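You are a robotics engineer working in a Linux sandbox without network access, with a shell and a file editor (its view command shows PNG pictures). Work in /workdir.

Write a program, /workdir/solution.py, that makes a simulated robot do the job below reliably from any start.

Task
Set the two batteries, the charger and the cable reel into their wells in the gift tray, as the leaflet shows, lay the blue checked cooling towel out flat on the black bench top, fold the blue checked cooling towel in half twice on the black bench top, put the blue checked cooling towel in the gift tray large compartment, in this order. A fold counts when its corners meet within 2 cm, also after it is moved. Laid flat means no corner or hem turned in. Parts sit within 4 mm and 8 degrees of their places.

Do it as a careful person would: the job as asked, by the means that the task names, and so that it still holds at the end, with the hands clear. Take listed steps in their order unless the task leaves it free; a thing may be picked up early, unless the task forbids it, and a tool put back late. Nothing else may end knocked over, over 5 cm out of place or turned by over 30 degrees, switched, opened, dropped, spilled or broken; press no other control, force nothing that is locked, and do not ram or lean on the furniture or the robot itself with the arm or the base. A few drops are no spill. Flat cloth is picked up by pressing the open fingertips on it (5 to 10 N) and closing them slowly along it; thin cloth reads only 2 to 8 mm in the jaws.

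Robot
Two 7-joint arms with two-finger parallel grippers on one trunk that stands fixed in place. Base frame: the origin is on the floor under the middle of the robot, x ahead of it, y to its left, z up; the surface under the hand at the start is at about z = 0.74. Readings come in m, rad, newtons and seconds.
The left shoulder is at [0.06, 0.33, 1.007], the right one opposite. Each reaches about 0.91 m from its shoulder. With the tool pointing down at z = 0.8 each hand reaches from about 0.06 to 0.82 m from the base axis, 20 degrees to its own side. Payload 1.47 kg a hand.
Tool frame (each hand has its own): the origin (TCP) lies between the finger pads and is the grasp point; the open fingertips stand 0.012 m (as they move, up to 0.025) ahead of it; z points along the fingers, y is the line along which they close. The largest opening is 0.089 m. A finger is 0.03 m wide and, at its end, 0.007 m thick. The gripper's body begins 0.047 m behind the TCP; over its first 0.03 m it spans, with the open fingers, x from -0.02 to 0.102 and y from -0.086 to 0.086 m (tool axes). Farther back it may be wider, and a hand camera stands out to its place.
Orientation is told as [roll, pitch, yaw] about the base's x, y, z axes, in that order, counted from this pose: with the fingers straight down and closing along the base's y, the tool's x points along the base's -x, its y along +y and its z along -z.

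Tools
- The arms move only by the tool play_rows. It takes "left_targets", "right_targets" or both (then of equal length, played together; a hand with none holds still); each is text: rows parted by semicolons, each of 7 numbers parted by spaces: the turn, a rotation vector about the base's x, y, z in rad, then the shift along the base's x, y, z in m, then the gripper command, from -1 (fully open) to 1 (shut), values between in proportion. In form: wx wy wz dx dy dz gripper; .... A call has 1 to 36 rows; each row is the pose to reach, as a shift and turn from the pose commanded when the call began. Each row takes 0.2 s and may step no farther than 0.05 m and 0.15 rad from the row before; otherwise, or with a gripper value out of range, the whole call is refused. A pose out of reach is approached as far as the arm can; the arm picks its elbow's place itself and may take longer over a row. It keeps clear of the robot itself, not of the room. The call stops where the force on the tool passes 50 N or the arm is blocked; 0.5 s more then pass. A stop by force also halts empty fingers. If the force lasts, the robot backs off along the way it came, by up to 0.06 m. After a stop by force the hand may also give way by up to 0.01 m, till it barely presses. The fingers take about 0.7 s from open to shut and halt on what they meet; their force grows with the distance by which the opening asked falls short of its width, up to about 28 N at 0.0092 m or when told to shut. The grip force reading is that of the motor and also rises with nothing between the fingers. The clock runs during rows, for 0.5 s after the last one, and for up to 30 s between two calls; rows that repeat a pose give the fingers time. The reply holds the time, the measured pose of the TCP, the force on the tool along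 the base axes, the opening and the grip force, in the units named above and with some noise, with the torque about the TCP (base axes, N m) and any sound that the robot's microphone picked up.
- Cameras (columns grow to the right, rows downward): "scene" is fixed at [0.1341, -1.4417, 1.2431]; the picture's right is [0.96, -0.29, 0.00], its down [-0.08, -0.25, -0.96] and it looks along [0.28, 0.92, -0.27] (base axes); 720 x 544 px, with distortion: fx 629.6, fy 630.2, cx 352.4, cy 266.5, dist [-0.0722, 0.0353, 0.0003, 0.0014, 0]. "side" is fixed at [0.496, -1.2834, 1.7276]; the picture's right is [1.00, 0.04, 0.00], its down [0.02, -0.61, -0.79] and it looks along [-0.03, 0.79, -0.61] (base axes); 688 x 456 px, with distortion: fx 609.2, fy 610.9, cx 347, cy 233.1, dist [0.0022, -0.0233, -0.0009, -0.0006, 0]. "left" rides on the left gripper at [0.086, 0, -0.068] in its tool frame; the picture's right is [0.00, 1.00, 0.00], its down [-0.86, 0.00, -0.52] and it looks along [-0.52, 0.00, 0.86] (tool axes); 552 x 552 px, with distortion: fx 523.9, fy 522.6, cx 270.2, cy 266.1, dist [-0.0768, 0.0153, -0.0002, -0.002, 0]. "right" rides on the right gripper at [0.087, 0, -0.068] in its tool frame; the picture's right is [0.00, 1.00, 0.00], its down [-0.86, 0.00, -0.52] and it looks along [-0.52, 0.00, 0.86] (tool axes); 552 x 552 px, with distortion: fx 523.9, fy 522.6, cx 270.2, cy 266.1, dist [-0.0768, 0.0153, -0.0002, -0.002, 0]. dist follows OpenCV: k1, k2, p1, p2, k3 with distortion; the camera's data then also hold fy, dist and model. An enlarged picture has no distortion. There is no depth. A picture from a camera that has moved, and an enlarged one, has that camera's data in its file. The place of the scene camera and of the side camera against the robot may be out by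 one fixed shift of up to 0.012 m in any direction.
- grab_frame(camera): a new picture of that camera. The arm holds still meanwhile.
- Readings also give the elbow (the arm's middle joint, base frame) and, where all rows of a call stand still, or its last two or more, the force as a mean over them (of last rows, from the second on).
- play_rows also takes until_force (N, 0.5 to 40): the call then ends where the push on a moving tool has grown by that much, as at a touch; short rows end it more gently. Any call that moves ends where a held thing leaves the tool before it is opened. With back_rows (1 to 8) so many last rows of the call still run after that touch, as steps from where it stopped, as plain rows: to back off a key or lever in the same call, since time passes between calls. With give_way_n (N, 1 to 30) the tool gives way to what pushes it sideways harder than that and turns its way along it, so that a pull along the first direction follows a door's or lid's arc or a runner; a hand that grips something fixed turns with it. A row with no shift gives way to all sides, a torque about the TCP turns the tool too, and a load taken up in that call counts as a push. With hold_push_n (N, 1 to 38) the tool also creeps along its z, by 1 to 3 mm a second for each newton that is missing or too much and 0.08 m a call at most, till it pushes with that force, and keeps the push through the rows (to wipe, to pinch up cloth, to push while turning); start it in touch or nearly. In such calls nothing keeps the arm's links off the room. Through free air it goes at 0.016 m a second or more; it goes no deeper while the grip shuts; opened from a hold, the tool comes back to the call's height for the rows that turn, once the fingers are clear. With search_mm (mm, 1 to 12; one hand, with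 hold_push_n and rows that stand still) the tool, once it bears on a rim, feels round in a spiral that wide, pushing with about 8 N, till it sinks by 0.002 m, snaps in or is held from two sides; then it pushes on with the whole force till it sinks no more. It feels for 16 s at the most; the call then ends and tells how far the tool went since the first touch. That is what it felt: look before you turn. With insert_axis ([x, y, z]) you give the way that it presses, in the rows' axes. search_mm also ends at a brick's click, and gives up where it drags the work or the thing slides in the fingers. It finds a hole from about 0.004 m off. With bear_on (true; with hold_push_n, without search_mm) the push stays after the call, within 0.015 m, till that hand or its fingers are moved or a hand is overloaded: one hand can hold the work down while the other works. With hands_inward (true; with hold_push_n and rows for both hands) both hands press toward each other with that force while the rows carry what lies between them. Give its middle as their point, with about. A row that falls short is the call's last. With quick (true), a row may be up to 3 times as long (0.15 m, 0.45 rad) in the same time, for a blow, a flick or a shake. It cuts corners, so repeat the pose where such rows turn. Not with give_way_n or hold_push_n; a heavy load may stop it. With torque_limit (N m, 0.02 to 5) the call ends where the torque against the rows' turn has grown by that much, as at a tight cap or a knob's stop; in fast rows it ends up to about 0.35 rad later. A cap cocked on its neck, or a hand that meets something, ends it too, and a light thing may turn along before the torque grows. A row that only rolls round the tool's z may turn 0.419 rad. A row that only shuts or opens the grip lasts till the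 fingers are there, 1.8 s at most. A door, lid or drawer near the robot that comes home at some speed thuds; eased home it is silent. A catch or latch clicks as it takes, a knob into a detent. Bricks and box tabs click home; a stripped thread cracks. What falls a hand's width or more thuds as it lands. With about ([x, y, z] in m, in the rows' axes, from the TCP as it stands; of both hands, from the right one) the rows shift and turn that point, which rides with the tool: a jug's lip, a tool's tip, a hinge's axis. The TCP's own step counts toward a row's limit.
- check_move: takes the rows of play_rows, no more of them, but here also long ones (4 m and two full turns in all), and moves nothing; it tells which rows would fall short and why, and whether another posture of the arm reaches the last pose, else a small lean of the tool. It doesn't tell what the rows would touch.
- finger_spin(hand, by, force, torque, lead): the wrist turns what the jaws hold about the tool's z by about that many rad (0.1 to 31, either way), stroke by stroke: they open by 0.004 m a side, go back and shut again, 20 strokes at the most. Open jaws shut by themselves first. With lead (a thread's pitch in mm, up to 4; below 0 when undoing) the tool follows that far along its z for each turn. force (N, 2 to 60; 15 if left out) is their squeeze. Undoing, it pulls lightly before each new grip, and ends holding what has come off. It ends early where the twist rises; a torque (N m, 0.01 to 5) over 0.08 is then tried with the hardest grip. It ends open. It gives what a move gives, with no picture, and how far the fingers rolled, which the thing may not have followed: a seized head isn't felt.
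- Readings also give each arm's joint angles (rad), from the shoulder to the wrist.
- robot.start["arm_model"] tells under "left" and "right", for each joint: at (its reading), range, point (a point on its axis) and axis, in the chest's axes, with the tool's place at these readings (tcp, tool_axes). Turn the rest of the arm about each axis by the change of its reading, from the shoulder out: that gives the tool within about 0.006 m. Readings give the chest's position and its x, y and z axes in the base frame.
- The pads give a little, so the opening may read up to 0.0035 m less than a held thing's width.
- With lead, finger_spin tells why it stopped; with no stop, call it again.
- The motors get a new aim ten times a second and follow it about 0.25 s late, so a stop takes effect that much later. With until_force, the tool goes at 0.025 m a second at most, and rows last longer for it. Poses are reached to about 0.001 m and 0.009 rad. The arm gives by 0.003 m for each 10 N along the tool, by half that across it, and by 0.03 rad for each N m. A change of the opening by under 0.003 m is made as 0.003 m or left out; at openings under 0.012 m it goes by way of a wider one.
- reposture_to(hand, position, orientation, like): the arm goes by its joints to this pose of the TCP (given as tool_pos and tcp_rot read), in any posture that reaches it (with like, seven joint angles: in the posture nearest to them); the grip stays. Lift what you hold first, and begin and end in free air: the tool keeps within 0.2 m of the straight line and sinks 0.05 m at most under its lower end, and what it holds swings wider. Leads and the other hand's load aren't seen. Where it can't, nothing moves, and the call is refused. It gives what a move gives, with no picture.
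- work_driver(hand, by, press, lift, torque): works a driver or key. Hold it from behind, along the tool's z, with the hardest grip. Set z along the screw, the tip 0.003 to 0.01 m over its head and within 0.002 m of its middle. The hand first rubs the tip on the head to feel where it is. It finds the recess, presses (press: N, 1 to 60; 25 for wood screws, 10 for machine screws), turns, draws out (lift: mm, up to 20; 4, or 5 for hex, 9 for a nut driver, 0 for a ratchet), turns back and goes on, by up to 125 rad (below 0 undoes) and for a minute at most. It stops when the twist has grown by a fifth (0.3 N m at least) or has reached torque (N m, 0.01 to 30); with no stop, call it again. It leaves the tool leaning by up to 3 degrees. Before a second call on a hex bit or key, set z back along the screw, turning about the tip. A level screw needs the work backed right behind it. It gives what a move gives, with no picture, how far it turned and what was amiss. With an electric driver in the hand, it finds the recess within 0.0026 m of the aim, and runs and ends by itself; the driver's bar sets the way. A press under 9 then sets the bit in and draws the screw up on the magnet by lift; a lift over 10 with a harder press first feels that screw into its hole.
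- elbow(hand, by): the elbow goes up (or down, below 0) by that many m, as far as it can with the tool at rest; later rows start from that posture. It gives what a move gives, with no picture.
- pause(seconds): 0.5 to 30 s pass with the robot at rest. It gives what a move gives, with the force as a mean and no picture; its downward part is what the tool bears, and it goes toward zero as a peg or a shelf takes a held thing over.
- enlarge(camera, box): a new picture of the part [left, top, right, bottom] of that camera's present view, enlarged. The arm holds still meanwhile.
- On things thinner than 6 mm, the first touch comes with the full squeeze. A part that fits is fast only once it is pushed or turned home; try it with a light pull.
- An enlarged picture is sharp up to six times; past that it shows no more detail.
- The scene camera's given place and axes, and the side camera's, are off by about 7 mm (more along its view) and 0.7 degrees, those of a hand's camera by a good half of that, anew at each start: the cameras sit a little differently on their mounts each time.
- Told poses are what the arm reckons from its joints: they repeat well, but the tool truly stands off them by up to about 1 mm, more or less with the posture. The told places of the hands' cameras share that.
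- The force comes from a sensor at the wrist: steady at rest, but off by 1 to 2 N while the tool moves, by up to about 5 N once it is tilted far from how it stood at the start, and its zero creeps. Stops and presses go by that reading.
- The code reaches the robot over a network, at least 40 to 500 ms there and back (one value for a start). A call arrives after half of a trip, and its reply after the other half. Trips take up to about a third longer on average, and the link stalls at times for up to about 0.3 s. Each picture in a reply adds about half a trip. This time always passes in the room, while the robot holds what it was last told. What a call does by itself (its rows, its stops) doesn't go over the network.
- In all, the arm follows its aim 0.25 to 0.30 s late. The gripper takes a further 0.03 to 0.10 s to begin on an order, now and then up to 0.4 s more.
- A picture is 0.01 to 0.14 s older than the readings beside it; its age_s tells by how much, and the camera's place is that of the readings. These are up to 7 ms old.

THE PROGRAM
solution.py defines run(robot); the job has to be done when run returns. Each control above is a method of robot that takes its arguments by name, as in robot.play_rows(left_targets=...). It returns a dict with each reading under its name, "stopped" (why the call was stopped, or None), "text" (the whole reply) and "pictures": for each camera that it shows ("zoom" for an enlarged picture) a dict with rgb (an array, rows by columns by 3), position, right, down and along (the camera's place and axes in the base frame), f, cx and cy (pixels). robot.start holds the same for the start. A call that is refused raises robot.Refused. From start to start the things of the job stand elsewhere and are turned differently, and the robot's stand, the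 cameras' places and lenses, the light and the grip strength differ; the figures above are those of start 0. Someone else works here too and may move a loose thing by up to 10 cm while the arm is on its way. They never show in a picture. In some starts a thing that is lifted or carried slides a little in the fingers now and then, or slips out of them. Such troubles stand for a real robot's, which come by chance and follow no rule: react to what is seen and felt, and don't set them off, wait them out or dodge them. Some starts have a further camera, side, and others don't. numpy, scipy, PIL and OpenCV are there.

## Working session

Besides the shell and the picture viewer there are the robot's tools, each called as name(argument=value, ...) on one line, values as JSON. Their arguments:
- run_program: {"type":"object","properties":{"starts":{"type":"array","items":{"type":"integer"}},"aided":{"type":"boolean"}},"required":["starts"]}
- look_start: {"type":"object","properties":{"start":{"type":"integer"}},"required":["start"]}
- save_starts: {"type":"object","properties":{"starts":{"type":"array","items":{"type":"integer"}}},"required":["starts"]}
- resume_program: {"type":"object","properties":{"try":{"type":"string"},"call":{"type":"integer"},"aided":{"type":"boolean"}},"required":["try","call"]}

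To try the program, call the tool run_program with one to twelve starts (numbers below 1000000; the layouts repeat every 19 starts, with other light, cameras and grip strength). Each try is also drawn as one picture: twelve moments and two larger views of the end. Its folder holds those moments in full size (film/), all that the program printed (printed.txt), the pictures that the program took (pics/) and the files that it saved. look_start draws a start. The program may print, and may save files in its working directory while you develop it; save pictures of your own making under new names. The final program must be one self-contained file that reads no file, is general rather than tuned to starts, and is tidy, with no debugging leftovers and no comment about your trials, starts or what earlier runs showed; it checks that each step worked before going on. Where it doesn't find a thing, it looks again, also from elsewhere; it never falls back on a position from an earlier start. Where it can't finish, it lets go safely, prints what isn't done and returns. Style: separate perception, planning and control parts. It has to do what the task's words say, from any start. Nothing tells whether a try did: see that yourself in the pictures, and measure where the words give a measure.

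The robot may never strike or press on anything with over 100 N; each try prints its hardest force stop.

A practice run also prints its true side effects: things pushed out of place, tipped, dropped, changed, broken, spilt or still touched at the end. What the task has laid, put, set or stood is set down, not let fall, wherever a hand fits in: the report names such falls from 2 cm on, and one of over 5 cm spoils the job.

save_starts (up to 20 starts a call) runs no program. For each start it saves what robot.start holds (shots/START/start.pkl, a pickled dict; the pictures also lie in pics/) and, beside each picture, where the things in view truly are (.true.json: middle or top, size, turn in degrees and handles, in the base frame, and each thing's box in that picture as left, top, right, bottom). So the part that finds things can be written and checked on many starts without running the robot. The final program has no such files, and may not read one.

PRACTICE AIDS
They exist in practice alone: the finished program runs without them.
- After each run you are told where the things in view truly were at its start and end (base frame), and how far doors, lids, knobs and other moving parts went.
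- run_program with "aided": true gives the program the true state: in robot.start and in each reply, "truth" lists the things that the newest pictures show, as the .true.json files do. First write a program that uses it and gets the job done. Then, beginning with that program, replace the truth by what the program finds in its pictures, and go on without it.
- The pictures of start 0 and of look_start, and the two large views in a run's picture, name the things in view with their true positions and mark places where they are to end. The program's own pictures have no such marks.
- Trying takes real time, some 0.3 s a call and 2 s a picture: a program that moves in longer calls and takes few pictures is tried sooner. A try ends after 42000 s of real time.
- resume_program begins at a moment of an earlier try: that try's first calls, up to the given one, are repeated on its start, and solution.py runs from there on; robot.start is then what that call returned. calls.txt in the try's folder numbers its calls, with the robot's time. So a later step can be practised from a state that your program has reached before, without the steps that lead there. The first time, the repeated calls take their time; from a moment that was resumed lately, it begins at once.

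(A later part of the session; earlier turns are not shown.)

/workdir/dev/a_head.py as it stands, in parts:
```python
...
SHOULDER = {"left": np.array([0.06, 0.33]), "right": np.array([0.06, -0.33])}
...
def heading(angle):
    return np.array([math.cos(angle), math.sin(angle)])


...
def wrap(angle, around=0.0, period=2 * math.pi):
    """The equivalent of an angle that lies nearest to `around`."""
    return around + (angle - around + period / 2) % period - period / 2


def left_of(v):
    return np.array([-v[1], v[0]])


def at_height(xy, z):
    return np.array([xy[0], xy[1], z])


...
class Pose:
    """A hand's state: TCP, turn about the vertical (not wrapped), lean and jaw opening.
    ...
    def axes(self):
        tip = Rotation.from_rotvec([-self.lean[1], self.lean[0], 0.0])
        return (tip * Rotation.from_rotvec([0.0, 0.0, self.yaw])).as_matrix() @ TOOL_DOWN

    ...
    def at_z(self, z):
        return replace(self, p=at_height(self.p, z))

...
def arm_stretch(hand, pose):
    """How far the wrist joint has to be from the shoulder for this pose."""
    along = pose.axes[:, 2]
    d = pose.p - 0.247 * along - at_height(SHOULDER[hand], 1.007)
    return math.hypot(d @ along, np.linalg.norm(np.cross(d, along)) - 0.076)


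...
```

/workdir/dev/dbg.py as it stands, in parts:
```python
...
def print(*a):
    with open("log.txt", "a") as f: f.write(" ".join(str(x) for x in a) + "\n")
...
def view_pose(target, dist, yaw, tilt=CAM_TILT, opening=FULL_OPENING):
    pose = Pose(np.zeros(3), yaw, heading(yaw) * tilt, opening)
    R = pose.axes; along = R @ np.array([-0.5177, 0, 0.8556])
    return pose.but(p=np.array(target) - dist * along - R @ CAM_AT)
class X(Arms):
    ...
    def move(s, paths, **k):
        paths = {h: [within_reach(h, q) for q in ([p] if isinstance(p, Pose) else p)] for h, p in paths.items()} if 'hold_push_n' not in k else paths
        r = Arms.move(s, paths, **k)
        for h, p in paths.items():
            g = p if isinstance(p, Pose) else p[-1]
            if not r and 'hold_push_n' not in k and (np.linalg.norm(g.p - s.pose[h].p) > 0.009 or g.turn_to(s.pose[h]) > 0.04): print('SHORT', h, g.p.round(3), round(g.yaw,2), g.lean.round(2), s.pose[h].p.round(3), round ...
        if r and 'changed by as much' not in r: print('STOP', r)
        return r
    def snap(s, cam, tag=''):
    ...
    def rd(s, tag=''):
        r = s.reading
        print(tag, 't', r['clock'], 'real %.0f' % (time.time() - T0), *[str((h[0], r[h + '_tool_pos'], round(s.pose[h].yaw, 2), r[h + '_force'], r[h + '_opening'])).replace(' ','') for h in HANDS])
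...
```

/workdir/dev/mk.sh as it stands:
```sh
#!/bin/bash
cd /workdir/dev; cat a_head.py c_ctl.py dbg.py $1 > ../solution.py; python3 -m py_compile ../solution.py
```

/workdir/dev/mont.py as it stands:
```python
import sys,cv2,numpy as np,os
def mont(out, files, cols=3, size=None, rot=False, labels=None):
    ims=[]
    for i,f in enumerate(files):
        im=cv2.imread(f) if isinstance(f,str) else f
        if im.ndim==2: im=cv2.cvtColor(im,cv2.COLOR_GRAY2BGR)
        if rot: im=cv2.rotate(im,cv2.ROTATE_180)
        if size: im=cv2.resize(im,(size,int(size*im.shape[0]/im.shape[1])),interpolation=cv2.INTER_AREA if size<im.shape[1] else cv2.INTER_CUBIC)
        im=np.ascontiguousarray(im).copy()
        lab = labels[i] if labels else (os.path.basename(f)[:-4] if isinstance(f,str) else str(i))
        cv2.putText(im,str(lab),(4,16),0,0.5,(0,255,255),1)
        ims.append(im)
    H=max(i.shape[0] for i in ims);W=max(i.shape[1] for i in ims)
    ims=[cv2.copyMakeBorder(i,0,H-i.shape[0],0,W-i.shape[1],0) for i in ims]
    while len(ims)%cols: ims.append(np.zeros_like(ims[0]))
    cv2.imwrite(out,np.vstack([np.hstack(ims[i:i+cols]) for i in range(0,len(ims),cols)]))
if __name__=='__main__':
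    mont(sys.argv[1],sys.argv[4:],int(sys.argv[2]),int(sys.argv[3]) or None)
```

View /workdir/v/a.jpg

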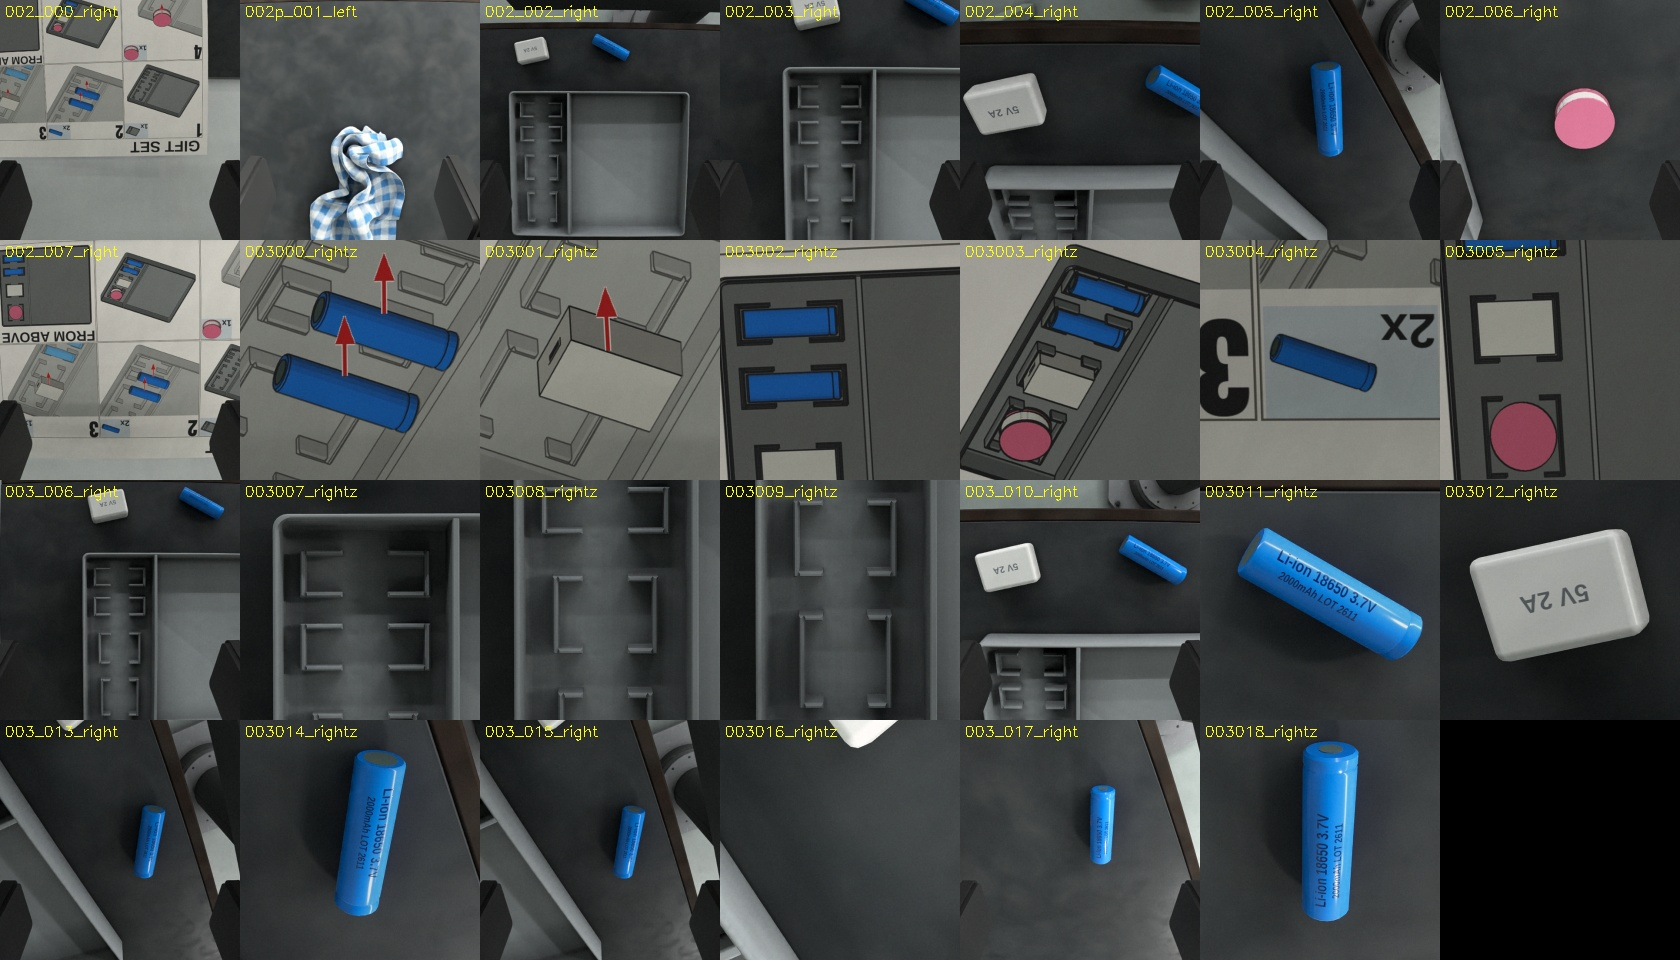

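```bash
cd /workdir; cat > dev/e1.py <<'E'
def comfy(h, q):
    w = q.p[:2] - 0.247 * q.axes[:2, 2] - SHOULDER[h]
    return arm_stretch(h, q) < 0.62 and np.linalg.norm(w) > 0.2
def run(robot):
    a = X(robot)
    T = {}
    def upd(tr):
        for t in tr or []:
            T[t['name'] + (str(t['centre']) if 'battery' in t['name'] else '')] = t
    upd(robot.start['truth'])
    a.move({'left': view_pose([0.5, 0.27, 0.74], 0.56, math.pi), 'right': view_pose([0.48, -0.33, 0.74], 0.56, -math.pi)}); a.rd('survey')
    upd(a.snap('right', 'S')['truth']); upd(a.snap('left', 'S')['truth'])
    a.move({'left': Pose([0.4, 0.45, 1.1], math.pi), 'right': view_pose([0.46, -0.03, 0.74], 0.5, -math.pi)})
    upd(a.snap('right', 'S')['truth'])
    c = np.array(T['cable reel']['centre'])
    for h, s in (('right', -1), ('left', 1)):
        for yaw, dist, off in ((math.pi, 0.36, 0.1), (math.pi, 0.17, 0), (1.5 * math.pi, 0.17, 0), (1.5 * math.pi, 0.36, -0.1), (0.5 * math.pi, 0.36, 0.1), (0.5 * math.pi, 0.17, 0)):
            for tilt in (0.25, 0.4, 0.544, 0.1, 0.7, -0.1):
                q = view_pose(c + at_height(left_of(heading(s * yaw)) * off, 0), dist, s * yaw, tilt)
                if comfy(h, q): break
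            else:
                print('skip', h, yaw, dist); continue
            a.move({h: q}); a.snap(h, 'C')
        a.move({h: Pose([0.42, 0.45 * s, 1.0], s * math.pi)})
    a.move({'right': view_pose(at_height(T['gift tray']['centre'], 0.74), 0.40, -math.pi)}); a.snap('right', 'T')
    for k, t in T.items():
        if k[:6] in ('gift b', 'charge', 'cable '):
            y = math.radians(t['yaw']) + (math.pi / 2 if 'batt' in k else 0)
            y = wrap(y, -math.pi, math.pi)
            a.move({'right': [a.pose['right'].at_z(max(0.9, a.pose['right'].p[2])), Pose(at_height(t['centre'], 0.9), y), Pose(at_height(t['centre'], 0.83), y)]}); a.snap('right', 'H')
            print(k, a.reading['right_joint angles'])
E
dev/mk.sh e1.py
```

```text
(no output)
```

run_program(starts=[0,1,3,4,6,7,9,12,16,18], aided=true)

```text
start 0: the program ran to its end; ended at 85 s after 44 calls; force stops 0; side effects: none; picture: runs/020_start0/film.png
truly, at the start (base frame, m): gift battery middle [0.278, 0.015, 0.749], turned 154.0 degrees; gift battery middle [0.258, -0.27, 0.749], turned -28.0 degrees; charger middle [0.265, -0.406, 0.751], turned -78.0 degrees; cable reel middle [0.434, -0.031, 0.749], turned -34.0 degrees; blue checked cooling towel middle [0.558, 0.331, 0.759], its own corners [[0.511, 0.412, 0.741], [0.466, 0.367, 0.741], [0.682, 0.285, 0.746], [0.694, 0.401, 0.741]], 30% lying open; black bench top top [0.57, 0.03, 0.74], turned 90.0 degrees; gift tray large compartment top [0.46, -0.241, 0.744], turned -90.0 degrees; gift tray middle [0.46, -0.29, 0.755], turned -90.0 degrees; leaflet middle [0.734, -0.309, 0.873], turned -87.0 degrees
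truly, at the end (base frame, m): gift battery middle [0.278, 0.015, 0.749], turned 154.0 degrees; gift battery middle [0.258, -0.27, 0.749], turned -28.0 degrees; charger middle [0.265, -0.406, 0.751], turned -78.0 degrees; cable reel middle [0.434, -0.031, 0.749], turned -34.0 degrees; blue checked cooling towel middle [0.558, 0.331, 0.759], its own corners [[0.511, 0.412, 0.741], [0.466, 0.367, 0.741], [0.682, 0.285, 0.746], [0.694, 0.401, 0.741]], 30% lying open; black bench top top [0.57, 0.03, 0.74], turned 90.0 degrees; gift tray large compartment top [0.46, -0.241, 0.744], turned -90.0 degrees; gift tray middle [0.46, -0.29, 0.755], turned -90.0 degrees; leaflet middle [0.734, -0.309, 0.873], turned -87.0 degrees

start 1: the program ran to its end; ended at 80 s after 44 calls; force stops 0; side effects: none; picture: runs/020_start1/film.png
truly, at the start (base frame, m): gift battery middle [0.539, -0.101, 0.749], turned 150.0 degrees; gift battery middle [0.404, -0.262, 0.749], turned -50.0 degrees; charger middle [0.418, -0.407, 0.751], turned -82.0 degrees; cable reel middle [0.51, 0.066, 0.749], turned -112.0 degrees; blue checked cooling towel middle [0.574, 0.339, 0.76], its own corners [[0.513, 0.396, 0.742], [0.474, 0.321, 0.741], [0.713, 0.323, 0.746], [0.672, 0.421, 0.741]], 24% lying open; black bench top top [0.72, -0.02, 0.74], turned 90.0 degrees; gift tray large compartment top [0.61, -0.291, 0.744], turned -90.0 degrees; gift tray middle [0.61, -0.34, 0.755], turned -90.0 degrees
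truly, at the end (base frame, m): gift battery middle [0.539, -0.101, 0.749], turned 150.0 degrees; gift battery middle [0.404, -0.262, 0.749], turned -50.0 degrees; charger middle [0.418, -0.407, 0.751], turned -82.0 degrees; cable reel middle [0.51, 0.066, 0.749], turned -112.0 degrees; blue checked cooling towel middle [0.574, 0.339, 0.76], its own corners [[0.513, 0.396, 0.742], [0.474, 0.321, 0.741], [0.713, 0.323, 0.746], [0.672, 0.421, 0.741]], 24% lying open; black bench top top [0.72, -0.02, 0.74], turned 90.0 degrees; gift tray large compartment top [0.61, -0.291, 0.744], turned -90.0 degrees; gift tray middle [0.61, -0.34, 0.755], turned -90.0 degrees

start 3: the program ran to its end; ended at 89 s after 45 calls; force stops 0; side effects: none; picture: runs/020_start3/film.png
truly, at the start (base frame, m): gift battery middle [0.286, -0.175, 0.749], turned 32.0 degrees; gift battery middle [0.322, -0.037, 0.749], turned 176.0 degrees; charger middle [0.314, -0.354, 0.751], turned 91.0 degrees; cable reel middle [0.31, 0.077, 0.749], turned -21.0 degrees; blue checked cooling towel middle [0.591, 0.446, 0.757], its own corners [[0.529, 0.506, 0.741], [0.492, 0.44, 0.741], [0.719, 0.453, 0.742], [0.753, 0.472, 0.741]], 29% lying open; black bench top top [0.62, 0.13, 0.74], turned 90.0 degrees; gift tray large compartment top [0.51, -0.141, 0.744], turned -90.0 degrees; gift tray middle [0.51, -0.19, 0.755], turned -90.0 degrees; leaflet middle [0.849, -0.127, 0.873], turned -93.0 degrees
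truly, at the end (base frame, m): gift battery middle [0.286, -0.175, 0.749], turned 32.0 degrees; gift battery middle [0.322, -0.037, 0.749], turned 176.0 degrees; charger middle [0.314, -0.354, 0.751], turned 91.0 degrees; cable reel middle [0.31, 0.077, 0.749], turned -21.0 degrees; blue checked cooling towel middle [0.591, 0.446, 0.757], its own corners [[0.529, 0.506, 0.741], [0.492, 0.44, 0.741], [0.719, 0.453, 0.742], [0.753, 0.472, 0.741]], 29% lying open; black bench top top [0.62, 0.13, 0.74], turned 90.0 degrees; gift tray large compartment top [0.51, -0.141, 0.744], turned -90.0 degrees; gift tray middle [0.51, -0.19, 0.755], turned -90.0 degrees

start 4: the program ran to its end; ended at 78 s after 44 calls; force stops 0; side effects: none; picture: runs/020_start4/film.png
truly, at the start (base frame, m): gift battery middle [0.376, 0.132, 0.749], turned 64.0 degrees; gift battery middle [0.321, -0.077, 0.749], turned 61.0 degrees; charger middle [0.429, -0.449, 0.751], turned 168.0 degrees; cable reel middle [0.43, -0.004, 0.749], turned -61.0 degrees; blue checked cooling towel middle [0.573, 0.427, 0.756], its own corners [[0.507, 0.471, 0.741], [0.468, 0.399, 0.741], [0.692, 0.441, 0.741], [0.69, 0.535, 0.741]], 31% lying open; black bench top top [0.62, 0.08, 0.74], turned 90.0 degrees; gift tray large compartment top [0.51, -0.191, 0.744], turned -90.0 degrees; gift tray middle [0.51, -0.24, 0.755], turned -90.0 degrees; leaflet middle [0.795, -0.241, 0.873], turned -78.0 degrees
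truly, at the end (base frame, m): gift battery middle [0.376, 0.132, 0.749], turned 64.0 degrees; gift battery middle [0.321, -0.077, 0.749], turned 61.0 degrees; charger middle [0.429, -0.449, 0.751], turned 168.0 degrees; cable reel middle [0.43, -0.004, 0.749], turned -61.0 degrees; blue checked cooling towel middle [0.573, 0.427, 0.756], its own corners [[0.507, 0.471, 0.741], [0.468, 0.399, 0.741], [0.692, 0.441, 0.741], [0.69, 0.535, 0.741]], 31% lying open; black bench top top [0.62, 0.08, 0.74], turned 90.0 degrees; gift tray large compartment top [0.51, -0.191, 0.744], turned -90.0 degrees; gift tray middle [0.51, -0.24, 0.755], turned -90.0 degrees; leaflet middle [0.795, -0.241, 0.873], turned -78.0 degrees

start 6: the program ran to its end; ended at 90 s after 44 calls; force stops 0; side effects: none; picture: runs/020_start6/film.png
truly, at the start (base frame, m): gift battery middle [0.492, 0.223, 0.749], turned -96.0 degrees; gift battery middle [0.323, -0.044, 0.749], turned -94.0 degrees; charger middle [0.321, -0.263, 0.751], turned 9.0 degrees; cable reel middle [0.473, 0.092, 0.749], turned -98.0 degrees; blue checked cooling towel middle [0.56, 0.485, 0.757], its own corners [[0.533, 0.569, 0.741], [0.462, 0.522, 0.741], [0.642, 0.403, 0.749], [0.724, 0.524, 0.741]], 32% lying open; black bench top top [0.62, 0.13, 0.74], turned 90.0 degrees; gift tray large compartment top [0.51, -0.141, 0.744], turned -90.0 degrees; gift tray middle [0.51, -0.19, 0.755], turned -90.0 degrees; leaflet middle [0.77, -0.144, 0.873], turned -93.0 degrees
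truly, at the end (base frame, m): gift battery middle [0.492, 0.223, 0.749], turned -96.0 degrees; gift battery middle [0.323, -0.044, 0.749], turned -94.0 degrees; charger middle [0.321, -0.263, 0.751], turned 9.0 degrees; cable reel middle [0.554, 0.127, 0.749], turned -104.0 degrees; blue checked cooling towel middle [0.56, 0.485, 0.757], its own corners [[0.533, 0.569, 0.741], [0.462, 0.522, 0.741], [0.642, 0.403, 0.749], [0.724, 0.524, 0.741]], 32% lying open; black bench top top [0.62, 0.13, 0.74], turned 90.0 degrees; gift tray large compartment top [0.51, -0.141, 0.744], turned -90.0 degrees; gift tray middle [0.51, -0.19, 0.755], turned -90.0 degrees; leaflet middle [0.77, -0.144, 0.873], turned -93.0 degrees

start 7: the program ran to its end; ended at 86 s after 44 calls; force stops 0; side effects: none; picture: runs/020_start7/film.png
truly, at the start (base frame, m): gift battery middle [0.409, 0.118, 0.749], turned -82.0 degrees; gift battery middle [0.265, -0.27, 0.749], turned -175.0 degrees; charger middle [0.384, -0.498, 0.751], turned 147.0 degrees; cable reel middle [0.284, -0.079, 0.749], turned -93.0 degrees; blue checked cooling towel middle [0.419, 0.325, 0.758], its own corners [[0.397, 0.416, 0.741], [0.326, 0.383, 0.741], [0.5, 0.247, 0.741], [0.558, 0.369, 0.741]], 27% lying open; black bench top top [0.57, 0.03, 0.74], turned 90.0 degrees; gift tray large compartment top [0.46, -0.241, 0.744], turned -90.0 degrees; gift tray middle [0.46, -0.29, 0.755], turned -90.0 degrees; leaflet middle [0.78, -0.241, 0.873], turned -100.0 degrees
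truly, at the end (base frame, m): gift battery middle [0.409, 0.118, 0.749], turned -82.0 degrees; gift battery middle [0.265, -0.27, 0.749], turned -175.0 degrees; charger middle [0.384, -0.498, 0.751], turned 147.0 degrees; cable reel middle [0.284, -0.079, 0.749], turned -93.0 degrees; blue checked cooling towel middle [0.419, 0.325, 0.758], its own corners [[0.397, 0.416, 0.741], [0.326, 0.383, 0.741], [0.5, 0.247, 0.741], [0.558, 0.369, 0.741]], 27% lying open; black bench top top [0.57, 0.03, 0.74], turned 90.0 degrees; gift tray large compartment top [0.46, -0.241, 0.744], turned -90.0 degrees; gift tray middle [0.46, -0.29, 0.755], turned -90.0 degrees

start 9: the program ran to its end; ended at 81 s after 44 calls; force stops 0; side effects: none; picture: runs/020_start9/film.png
truly, at the start (base frame, m): gift battery middle [0.348, 0.13, 0.749], turned 67.0 degrees; gift battery middle [0.258, -0.061, 0.749], turned 134.0 degrees; charger middle [0.29, -0.245, 0.751], turned -84.0 degrees; cable reel middle [0.391, 0.022, 0.749], turned -31.0 degrees; blue checked cooling towel middle [0.494, 0.434, 0.76], its own corners [[0.416, 0.488, 0.742], [0.397, 0.412, 0.741], [0.63, 0.461, 0.741], [0.601, 0.529, 0.741]], 27% lying open; black bench top top [0.57, 0.13, 0.74], turned 90.0 degrees; gift tray large compartment top [0.46, -0.141, 0.744], turned -90.0 degrees; gift tray middle [0.46, -0.19, 0.755], turned -90.0 degrees; leaflet middle [0.746, -0.04, 0.873], turned -86.0 degrees
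truly, at the end (base frame, m): gift battery middle [0.348, 0.13, 0.749], turned 67.0 degrees; gift battery middle [0.258, -0.061, 0.749], turned 134.0 degrees; charger middle [0.29, -0.245, 0.751], turned -84.0 degrees; cable reel middle [0.391, 0.022, 0.749], turned -31.0 degrees; blue checked cooling towel middle [0.494, 0.434, 0.76], its own corners [[0.416, 0.488, 0.742], [0.397, 0.412, 0.741], [0.63, 0.461, 0.741], [0.601, 0.529, 0.741]], 27% lying open; black bench top top [0.57, 0.13, 0.74], turned 90.0 degrees; gift tray large compartment top [0.46, -0.141, 0.744], turned -90.0 degrees; gift tray middle [0.46, -0.19, 0.755], turned -90.0 degrees; leaflet middle [0.746, -0.04, 0.873], turned -86.0 degrees

start 12: the program ran to its end; ended at 78 s after 44 calls; force stops 0; side effects: none; picture: runs/020_start12/film.png
truly, at the start (base frame, m): gift battery middle [0.34, -0.268, 0.749], turned 11.0 degrees; gift battery middle [0.418, -0.079, 0.749], turned -89.0 degrees; charger middle [0.367, -0.394, 0.751], turned -54.0 degrees; cable reel middle [0.383, 0.064, 0.749], turned 15.0 degrees; blue checked cooling towel middle [0.627, 0.29, 0.757], its own corners [[0.604, 0.367, 0.741], [0.526, 0.345, 0.741], [0.735, 0.192, 0.741], [0.791, 0.271, 0.741]], 30% lying open; black bench top top [0.67, 0.03, 0.74], turned 90.0 degrees; gift tray large compartment top [0.56, -0.241, 0.744], turned -90.0 degrees; gift tray middle [0.56, -0.29, 0.755], turned -90.0 degrees; leaflet middle [0.831, -0.193, 0.873], turned -83.0 degrees
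truly, at the end (base frame, m): gift battery middle [0.34, -0.268, 0.749], turned 11.0 degrees; gift battery middle [0.418, -0.079, 0.749], turned -89.0 degrees; charger middle [0.367, -0.394, 0.751], turned -54.0 degrees; cable reel middle [0.383, 0.064, 0.749], turned 15.0 degrees; blue checked cooling towel middle [0.627, 0.29, 0.757], its own corners [[0.604, 0.367, 0.741], [0.526, 0.345, 0.741], [0.735, 0.192, 0.741], [0.791, 0.271, 0.741]], 30% lying open; black bench top top [0.67, 0.03, 0.74], turned 90.0 degrees; gift tray large compartment top [0.56, -0.241, 0.744], turned -90.0 degrees; gift tray middle [0.56, -0.29, 0.755], turned -90.0 degrees

start 16: the program ran to its end; ended at 76 s after 44 calls; force stops 0; side effects: none; picture: runs/020_start16/film.png
truly, at the start (base frame, m): gift battery middle [0.253, -0.196, 0.749], turned 26.0 degrees; gift battery middle [0.277, -0.292, 0.749], turned 13.0 degrees; charger middle [0.273, -0.466, 0.751], turned 10.0 degrees; cable reel middle [0.269, -0.061, 0.749], turned -40.0 degrees; blue checked cooling towel middle [0.467, 0.299, 0.757], its own corners [[0.399, 0.353, 0.741], [0.359, 0.282, 0.741], [0.585, 0.31, 0.752], [0.568, 0.376, 0.741]], 27% lying open; black bench top top [0.57, -0.02, 0.74], turned 90.0 degrees; gift tray large compartment top [0.46, -0.291, 0.744], turned -90.0 degrees; gift tray middle [0.46, -0.34, 0.755], turned -90.0 degrees; leaflet middle [0.747, -0.325, 0.873], turned -80.0 degrees
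truly, at the end (base frame, m): gift battery middle [0.253, -0.196, 0.749], turned 26.0 degrees; gift battery middle [0.277, -0.292, 0.749], turned 13.0 degrees; charger middle [0.273, -0.466, 0.751], turned 10.0 degrees; cable reel middle [0.269, -0.061, 0.749], turned -40.0 degrees; blue checked cooling towel middle [0.467, 0.299, 0.757], its own corners [[0.399, 0.353, 0.741], [0.359, 0.282, 0.741], [0.585, 0.31, 0.752], [0.568, 0.376, 0.741]], 27% lying open; black bench top top [0.57, -0.02, 0.74], turned 90.0 degrees; gift tray large compartment top [0.46, -0.291, 0.744], turned -90.0 degrees; gift tray middle [0.46, -0.34, 0.755], turned -90.0 degrees

start 18: the program ran to its end; ended at 93 s after 42 calls; force stops 0; side effects: none; picture: runs/020_start18/film.png
truly, at the start (base frame, m): gift battery middle [0.581, -0.198, 0.749], turned -75.0 degrees; gift battery middle [0.354, -0.401, 0.749], turned 2.0 degrees; charger middle [0.384, -0.48, 0.751], turned 60.0 degrees; cable reel middle [0.451, -0.26, 0.749], turned 124.0 degrees; blue checked cooling towel middle [0.544, 0.193, 0.755], its own corners [[0.497, 0.253, 0.741], [0.434, 0.2, 0.741], [0.674, 0.188, 0.741], [0.699, 0.255, 0.741]], 31% lying open; black bench top top [0.67, -0.17, 0.74], turned 90.0 degrees; gift tray large compartment top [0.56, -0.441, 0.744], turned -90.0 degrees; gift tray middle [0.56, -0.49, 0.755], turned -90.0 degrees
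truly, at the end (base frame, m): gift battery middle [0.581, -0.198, 0.749], turned -75.0 degrees; gift battery middle [0.354, -0.401, 0.749], turned 2.0 degrees; charger middle [0.384, -0.48, 0.751], turned 60.0 degrees; cable reel middle [0.451, -0.26, 0.749], turned 124.0 degrees; blue checked cooling towel middle [0.544, 0.193, 0.755], its own corners [[0.497, 0.253, 0.741], [0.434, 0.2, 0.741], [0.674, 0.188, 0.741], [0.699, 0.255, 0.741]], 31% lying open; black bench top top [0.67, -0.17, 0.74], turned 90.0 degrees; gift tray large compartment top [0.56, -0.441, 0.744], turned -90.0 degrees; gift tray middle [0.56, -0.49, 0.755], turned -90.0 degrees
```

```bash
cd /workdir; for d in runs/020*; do echo $d; grep -E "SHORT|skip|STOP" $d/log.txt | cut -c1-200; done; python3 dev/ld.py 8 210 "runs/020*/snap*S.pkl" "runs/020*/snap*T.pkl"
```

```text
runs/020_start0
runs/020_start1
runs/020_start12
runs/020_start16
runs/020_start18
skip left 3.141592653589793 0.36
runs/020_start3
runs/020_start4
runs/020_start6
runs/020_start7
runs/020_start9
```

View /workdir/v/a.jpg

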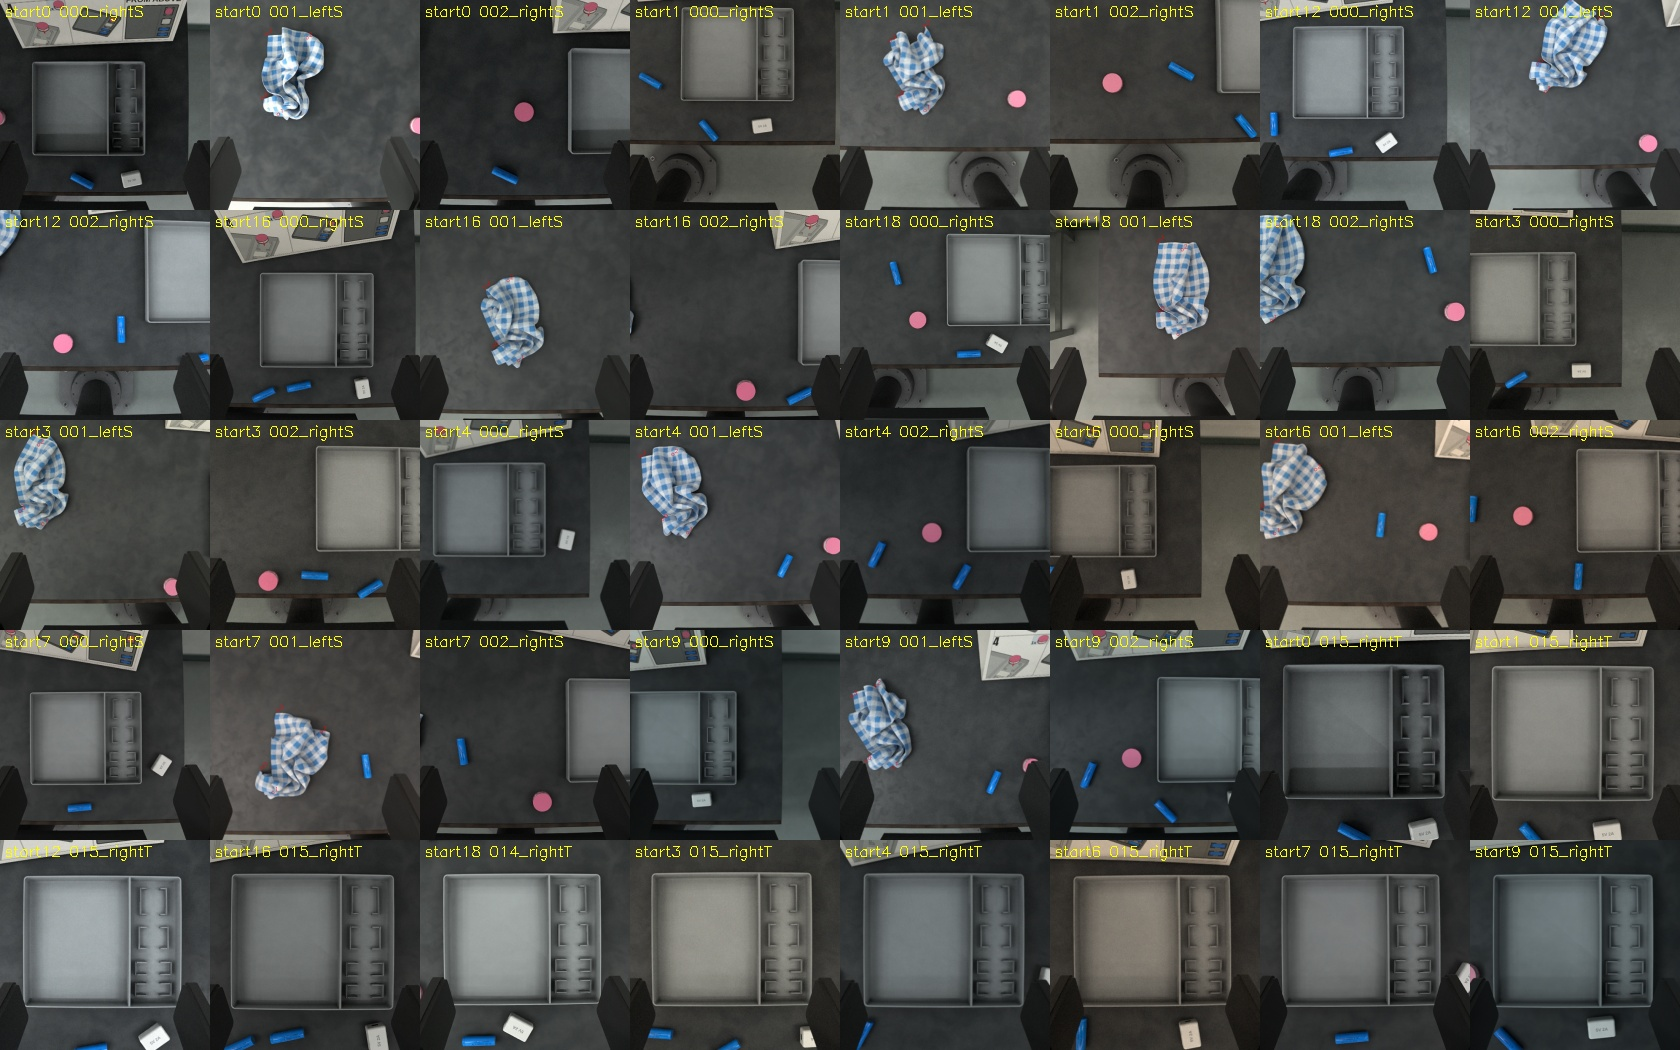

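```bash
cd /workdir && ls && wc -l dev/*.py && cat dev/a_head.py dev/c_ctl.py
```

```text
__pycache__
dev
pics
runs
shots
solution.py
start0
v
  104 dev/a_head.py
   61 dev/base0.py
   81 dev/c_ctl.py
    9 dev/cz.py
  112 dev/dbg.py
   31 dev/e1.py
    7 dev/lay.py
   28 dev/ld.py
   18 dev/mont.py
  451 total
import itertools
import math
from dataclasses import dataclass, replace

import cv2
import numpy as np
from scipy import ndimage
from scipy.optimize import least_squares
from scipy.spatial.transform import Rotation

HANDS = ("left", "right")
FULL_OPENING = 0.089
TOOL_DOWN = np.diag([-1.0, 1.0, -1.0])
SHOULDER = {"left": np.array([0.06, 0.33]), "right": np.array([0.06, -0.33])}
UP = np.array([0.0, 0.0, 1.0])


def unit(v):
    v = np.asarray(v, float)
    return v / max(np.linalg.norm(v), 1e-12)


def heading(angle):
    return np.array([math.cos(angle), math.sin(angle)])


def angle_of(v):
    return math.atan2(v[1], v[0])


def wrap(angle, around=0.0, period=2 * math.pi):
    """The equivalent of an angle that lies nearest to `around`."""
    return around + (angle - around + period / 2) % period - period / 2


def left_of(v):
    return np.array([-v[1], v[0]])


def at_height(xy, z):
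    return np.array([xy[0], xy[1], z])


@dataclass
class Pose:
    """A hand's state: TCP, turn about the vertical (not wrapped), lean and jaw opening.

    `lean` points the way the wrist is tipped away from the TCP; its length is the angle."""
    p: np.ndarray
    yaw: float
    lean: np.ndarray = (0.0, 0.0)
    opening: float = FULL_OPENING

    def __post_init__(self):
        self.p = np.array(self.p, float)
        self.lean = np.array(self.lean, float)

    @property
    def axes(self):
        tip = Rotation.from_rotvec([-self.lean[1], self.lean[0], 0.0])
        return (tip * Rotation.from_rotvec([0.0, 0.0, self.yaw])).as_matrix() @ TOOL_DOWN

    @staticmethod
    def from_axes(p, axes, near_yaw, opening):
        back = -axes[:, 2]
        lean = unit(back[:2]) * math.acos(np.clip(back[2], -1, 1))
        upright = Rotation.from_rotvec([lean[1], -lean[0], 0.0]).as_matrix() @ axes
        return Pose(p, wrap(angle_of(-upright[:2, 0]), near_yaw), lean, opening)

    def but(self, **changes):
        return replace(self, **changes)

    def shifted(self, shift):
        return replace(self, p=self.p + shift)

    def at_z(self, z):
        return replace(self, p=at_height(self.p, z))

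    def toward(self, other, share):
        def mix(a, b):
            return a + (b - a) * share
        return Pose(mix(self.p, other.p), mix(self.yaw, other.yaw), mix(self.lean, other.lean),
                    mix(self.opening, other.opening))

    def turn_to(self, other):
        return abs(other.yaw - self.yaw) + np.linalg.norm(other.lean - self.lean)


def arm_stretch(hand, pose):
    """How far the wrist joint has to be from the shoulder for this pose."""
    along = pose.axes[:, 2]
    d = pose.p - 0.247 * along - at_height(SHOULDER[hand], 1.007)
    return math.hypot(d @ along, np.linalg.norm(np.cross(d, along)) - 0.076)


def within_reach(hand, pose, limit=0.625):
    """The pose, leant toward the shoulder as far as is needed to reach it."""
    home = unit(SHOULDER[hand] - pose.p[:2])
    for extra in np.arange(0.0, 1.1, 0.02):
        leant = pose.but(lean=pose.lean + extra * home)
        if arm_stretch(hand, leant) <= limit:
            break
    return leant

class Arms:
    """Moves the hands through poses and keeps the newest readings."""

    def __init__(self, robot):
        self.robot = robot
        self.reading = robot.start
        self.pose = {}
        for hand in HANDS:
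            self.pose[hand] = Pose(np.zeros(3), 0.0, opening=robot.start[hand + "_opening"])
        self._take(robot.start)

    def _take(self, reply):
        self.reading = reply
        for hand, old in self.pose.items():
            axes = Rotation.from_euler("xyz", reply[hand + "_tcp_rot"]).as_matrix() @ TOOL_DOWN
            self.pose[hand] = Pose.from_axes(reply[hand + "_tool_pos"], axes, old.yaw, old.opening)

    def opening(self, hand):
        return self.reading[hand + "_opening"]

    def force(self, hand):
        return np.array(self.reading.get(hand + "_mean force", self.reading[hand + "_force"]))

    def _rows(self, hand, poses):
        start = self.pose[hand]
        rows = []
        for pose in poses:
            turn = Rotation.from_matrix(pose.axes @ start.axes.T).as_rotvec()
            grip = np.clip(1 - 2 * pose.opening / FULL_OPENING, -1, 1)
            rows.append(" ".join("%.5f" % v for v in (*turn, *(pose.p - start.p), grip)))
        return "; ".join(rows)

    def _sample(self, paths, step, turn, jaw):
        """Cuts the hands' waypoint lists into rows of equal number."""
        rows = {hand: [] for hand in paths}
        last = {hand: self.pose[hand] for hand in paths}
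        for goals in zip(*paths.values()):
            goals = dict(zip(paths, goals))
            count = max(max(np.linalg.norm(goals[h].p - last[h].p) / step,
                            last[h].turn_to(goals[h]) / turn,
                            abs(goals[h].opening - last[h].opening) / jaw) for h in paths)
            count = max(1, math.ceil(count - 1e-6))
            for hand in paths:
                rows[hand] += [last[hand].toward(goals[hand], (k + 1) / count) for k in range(count)]
            last = goals
        return rows

    def move(self, paths, step=0.04, turn=0.14, jaw=0.03, settle=0, **options):
        """Takes each hand through its waypoints. Returns why it stopped early, or None."""
        paths = {h: [p] if isinstance(p, Pose) else list(p) for h, p in paths.items()}
        rows = self._sample(paths, step, turn, jaw)
        for hand in rows:
            rows[hand] += [rows[hand][-1]] * settle
        while any(rows.values()):
            count = min(36, len(next(iter(rows.values()))))
            while count > 1 and any(self.pose[h].turn_to(p) > 3.0 for h in rows for p in rows[h][:count]):
                count -= 1
            reply = self.robot.play_rows(
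                **{h + "_targets": self._rows(h, rows[h][:count]) for h in rows}, **options)
            for hand in rows:
                old, new = self.pose[hand], rows[hand][count - 1]
                self.pose[hand] = old.but(yaw=(old.yaw + new.yaw) / 2, opening=new.opening)
                rows[hand] = rows[hand][count:]
            self._take(reply)
            if reply["stopped"]:
                return reply["stopped"]
        return None

    def pause(self, seconds):
        self._take(self.robot.pause(seconds=seconds))


    def swing(self, hand, pose):
        """Takes a hand to a pose by its joints, ending with the elbow up and the wrist untwisted."""
        azimuth = angle_of(pose.p[:2] - 0.247 * pose.axes[:2, 2] - SHOULDER[hand])
        side = -1 if hand == "left" else 1
        like = [side * azimuth, -0.1, 0.0, 1.9, 0.0, 1.2, side * (azimuth - pose.yaw) - math.pi]
        turn = Rotation.from_matrix(pose.axes @ TOOL_DOWN).as_euler("xyz")
        reply = self.robot.reposture_to(hand=hand, position=pose.p.tolist(), orientation=turn.tolist(), like=like)
        self.pose[hand] = self.pose[hand].but(yaw=pose.yaw)
        self._take(reply)
```

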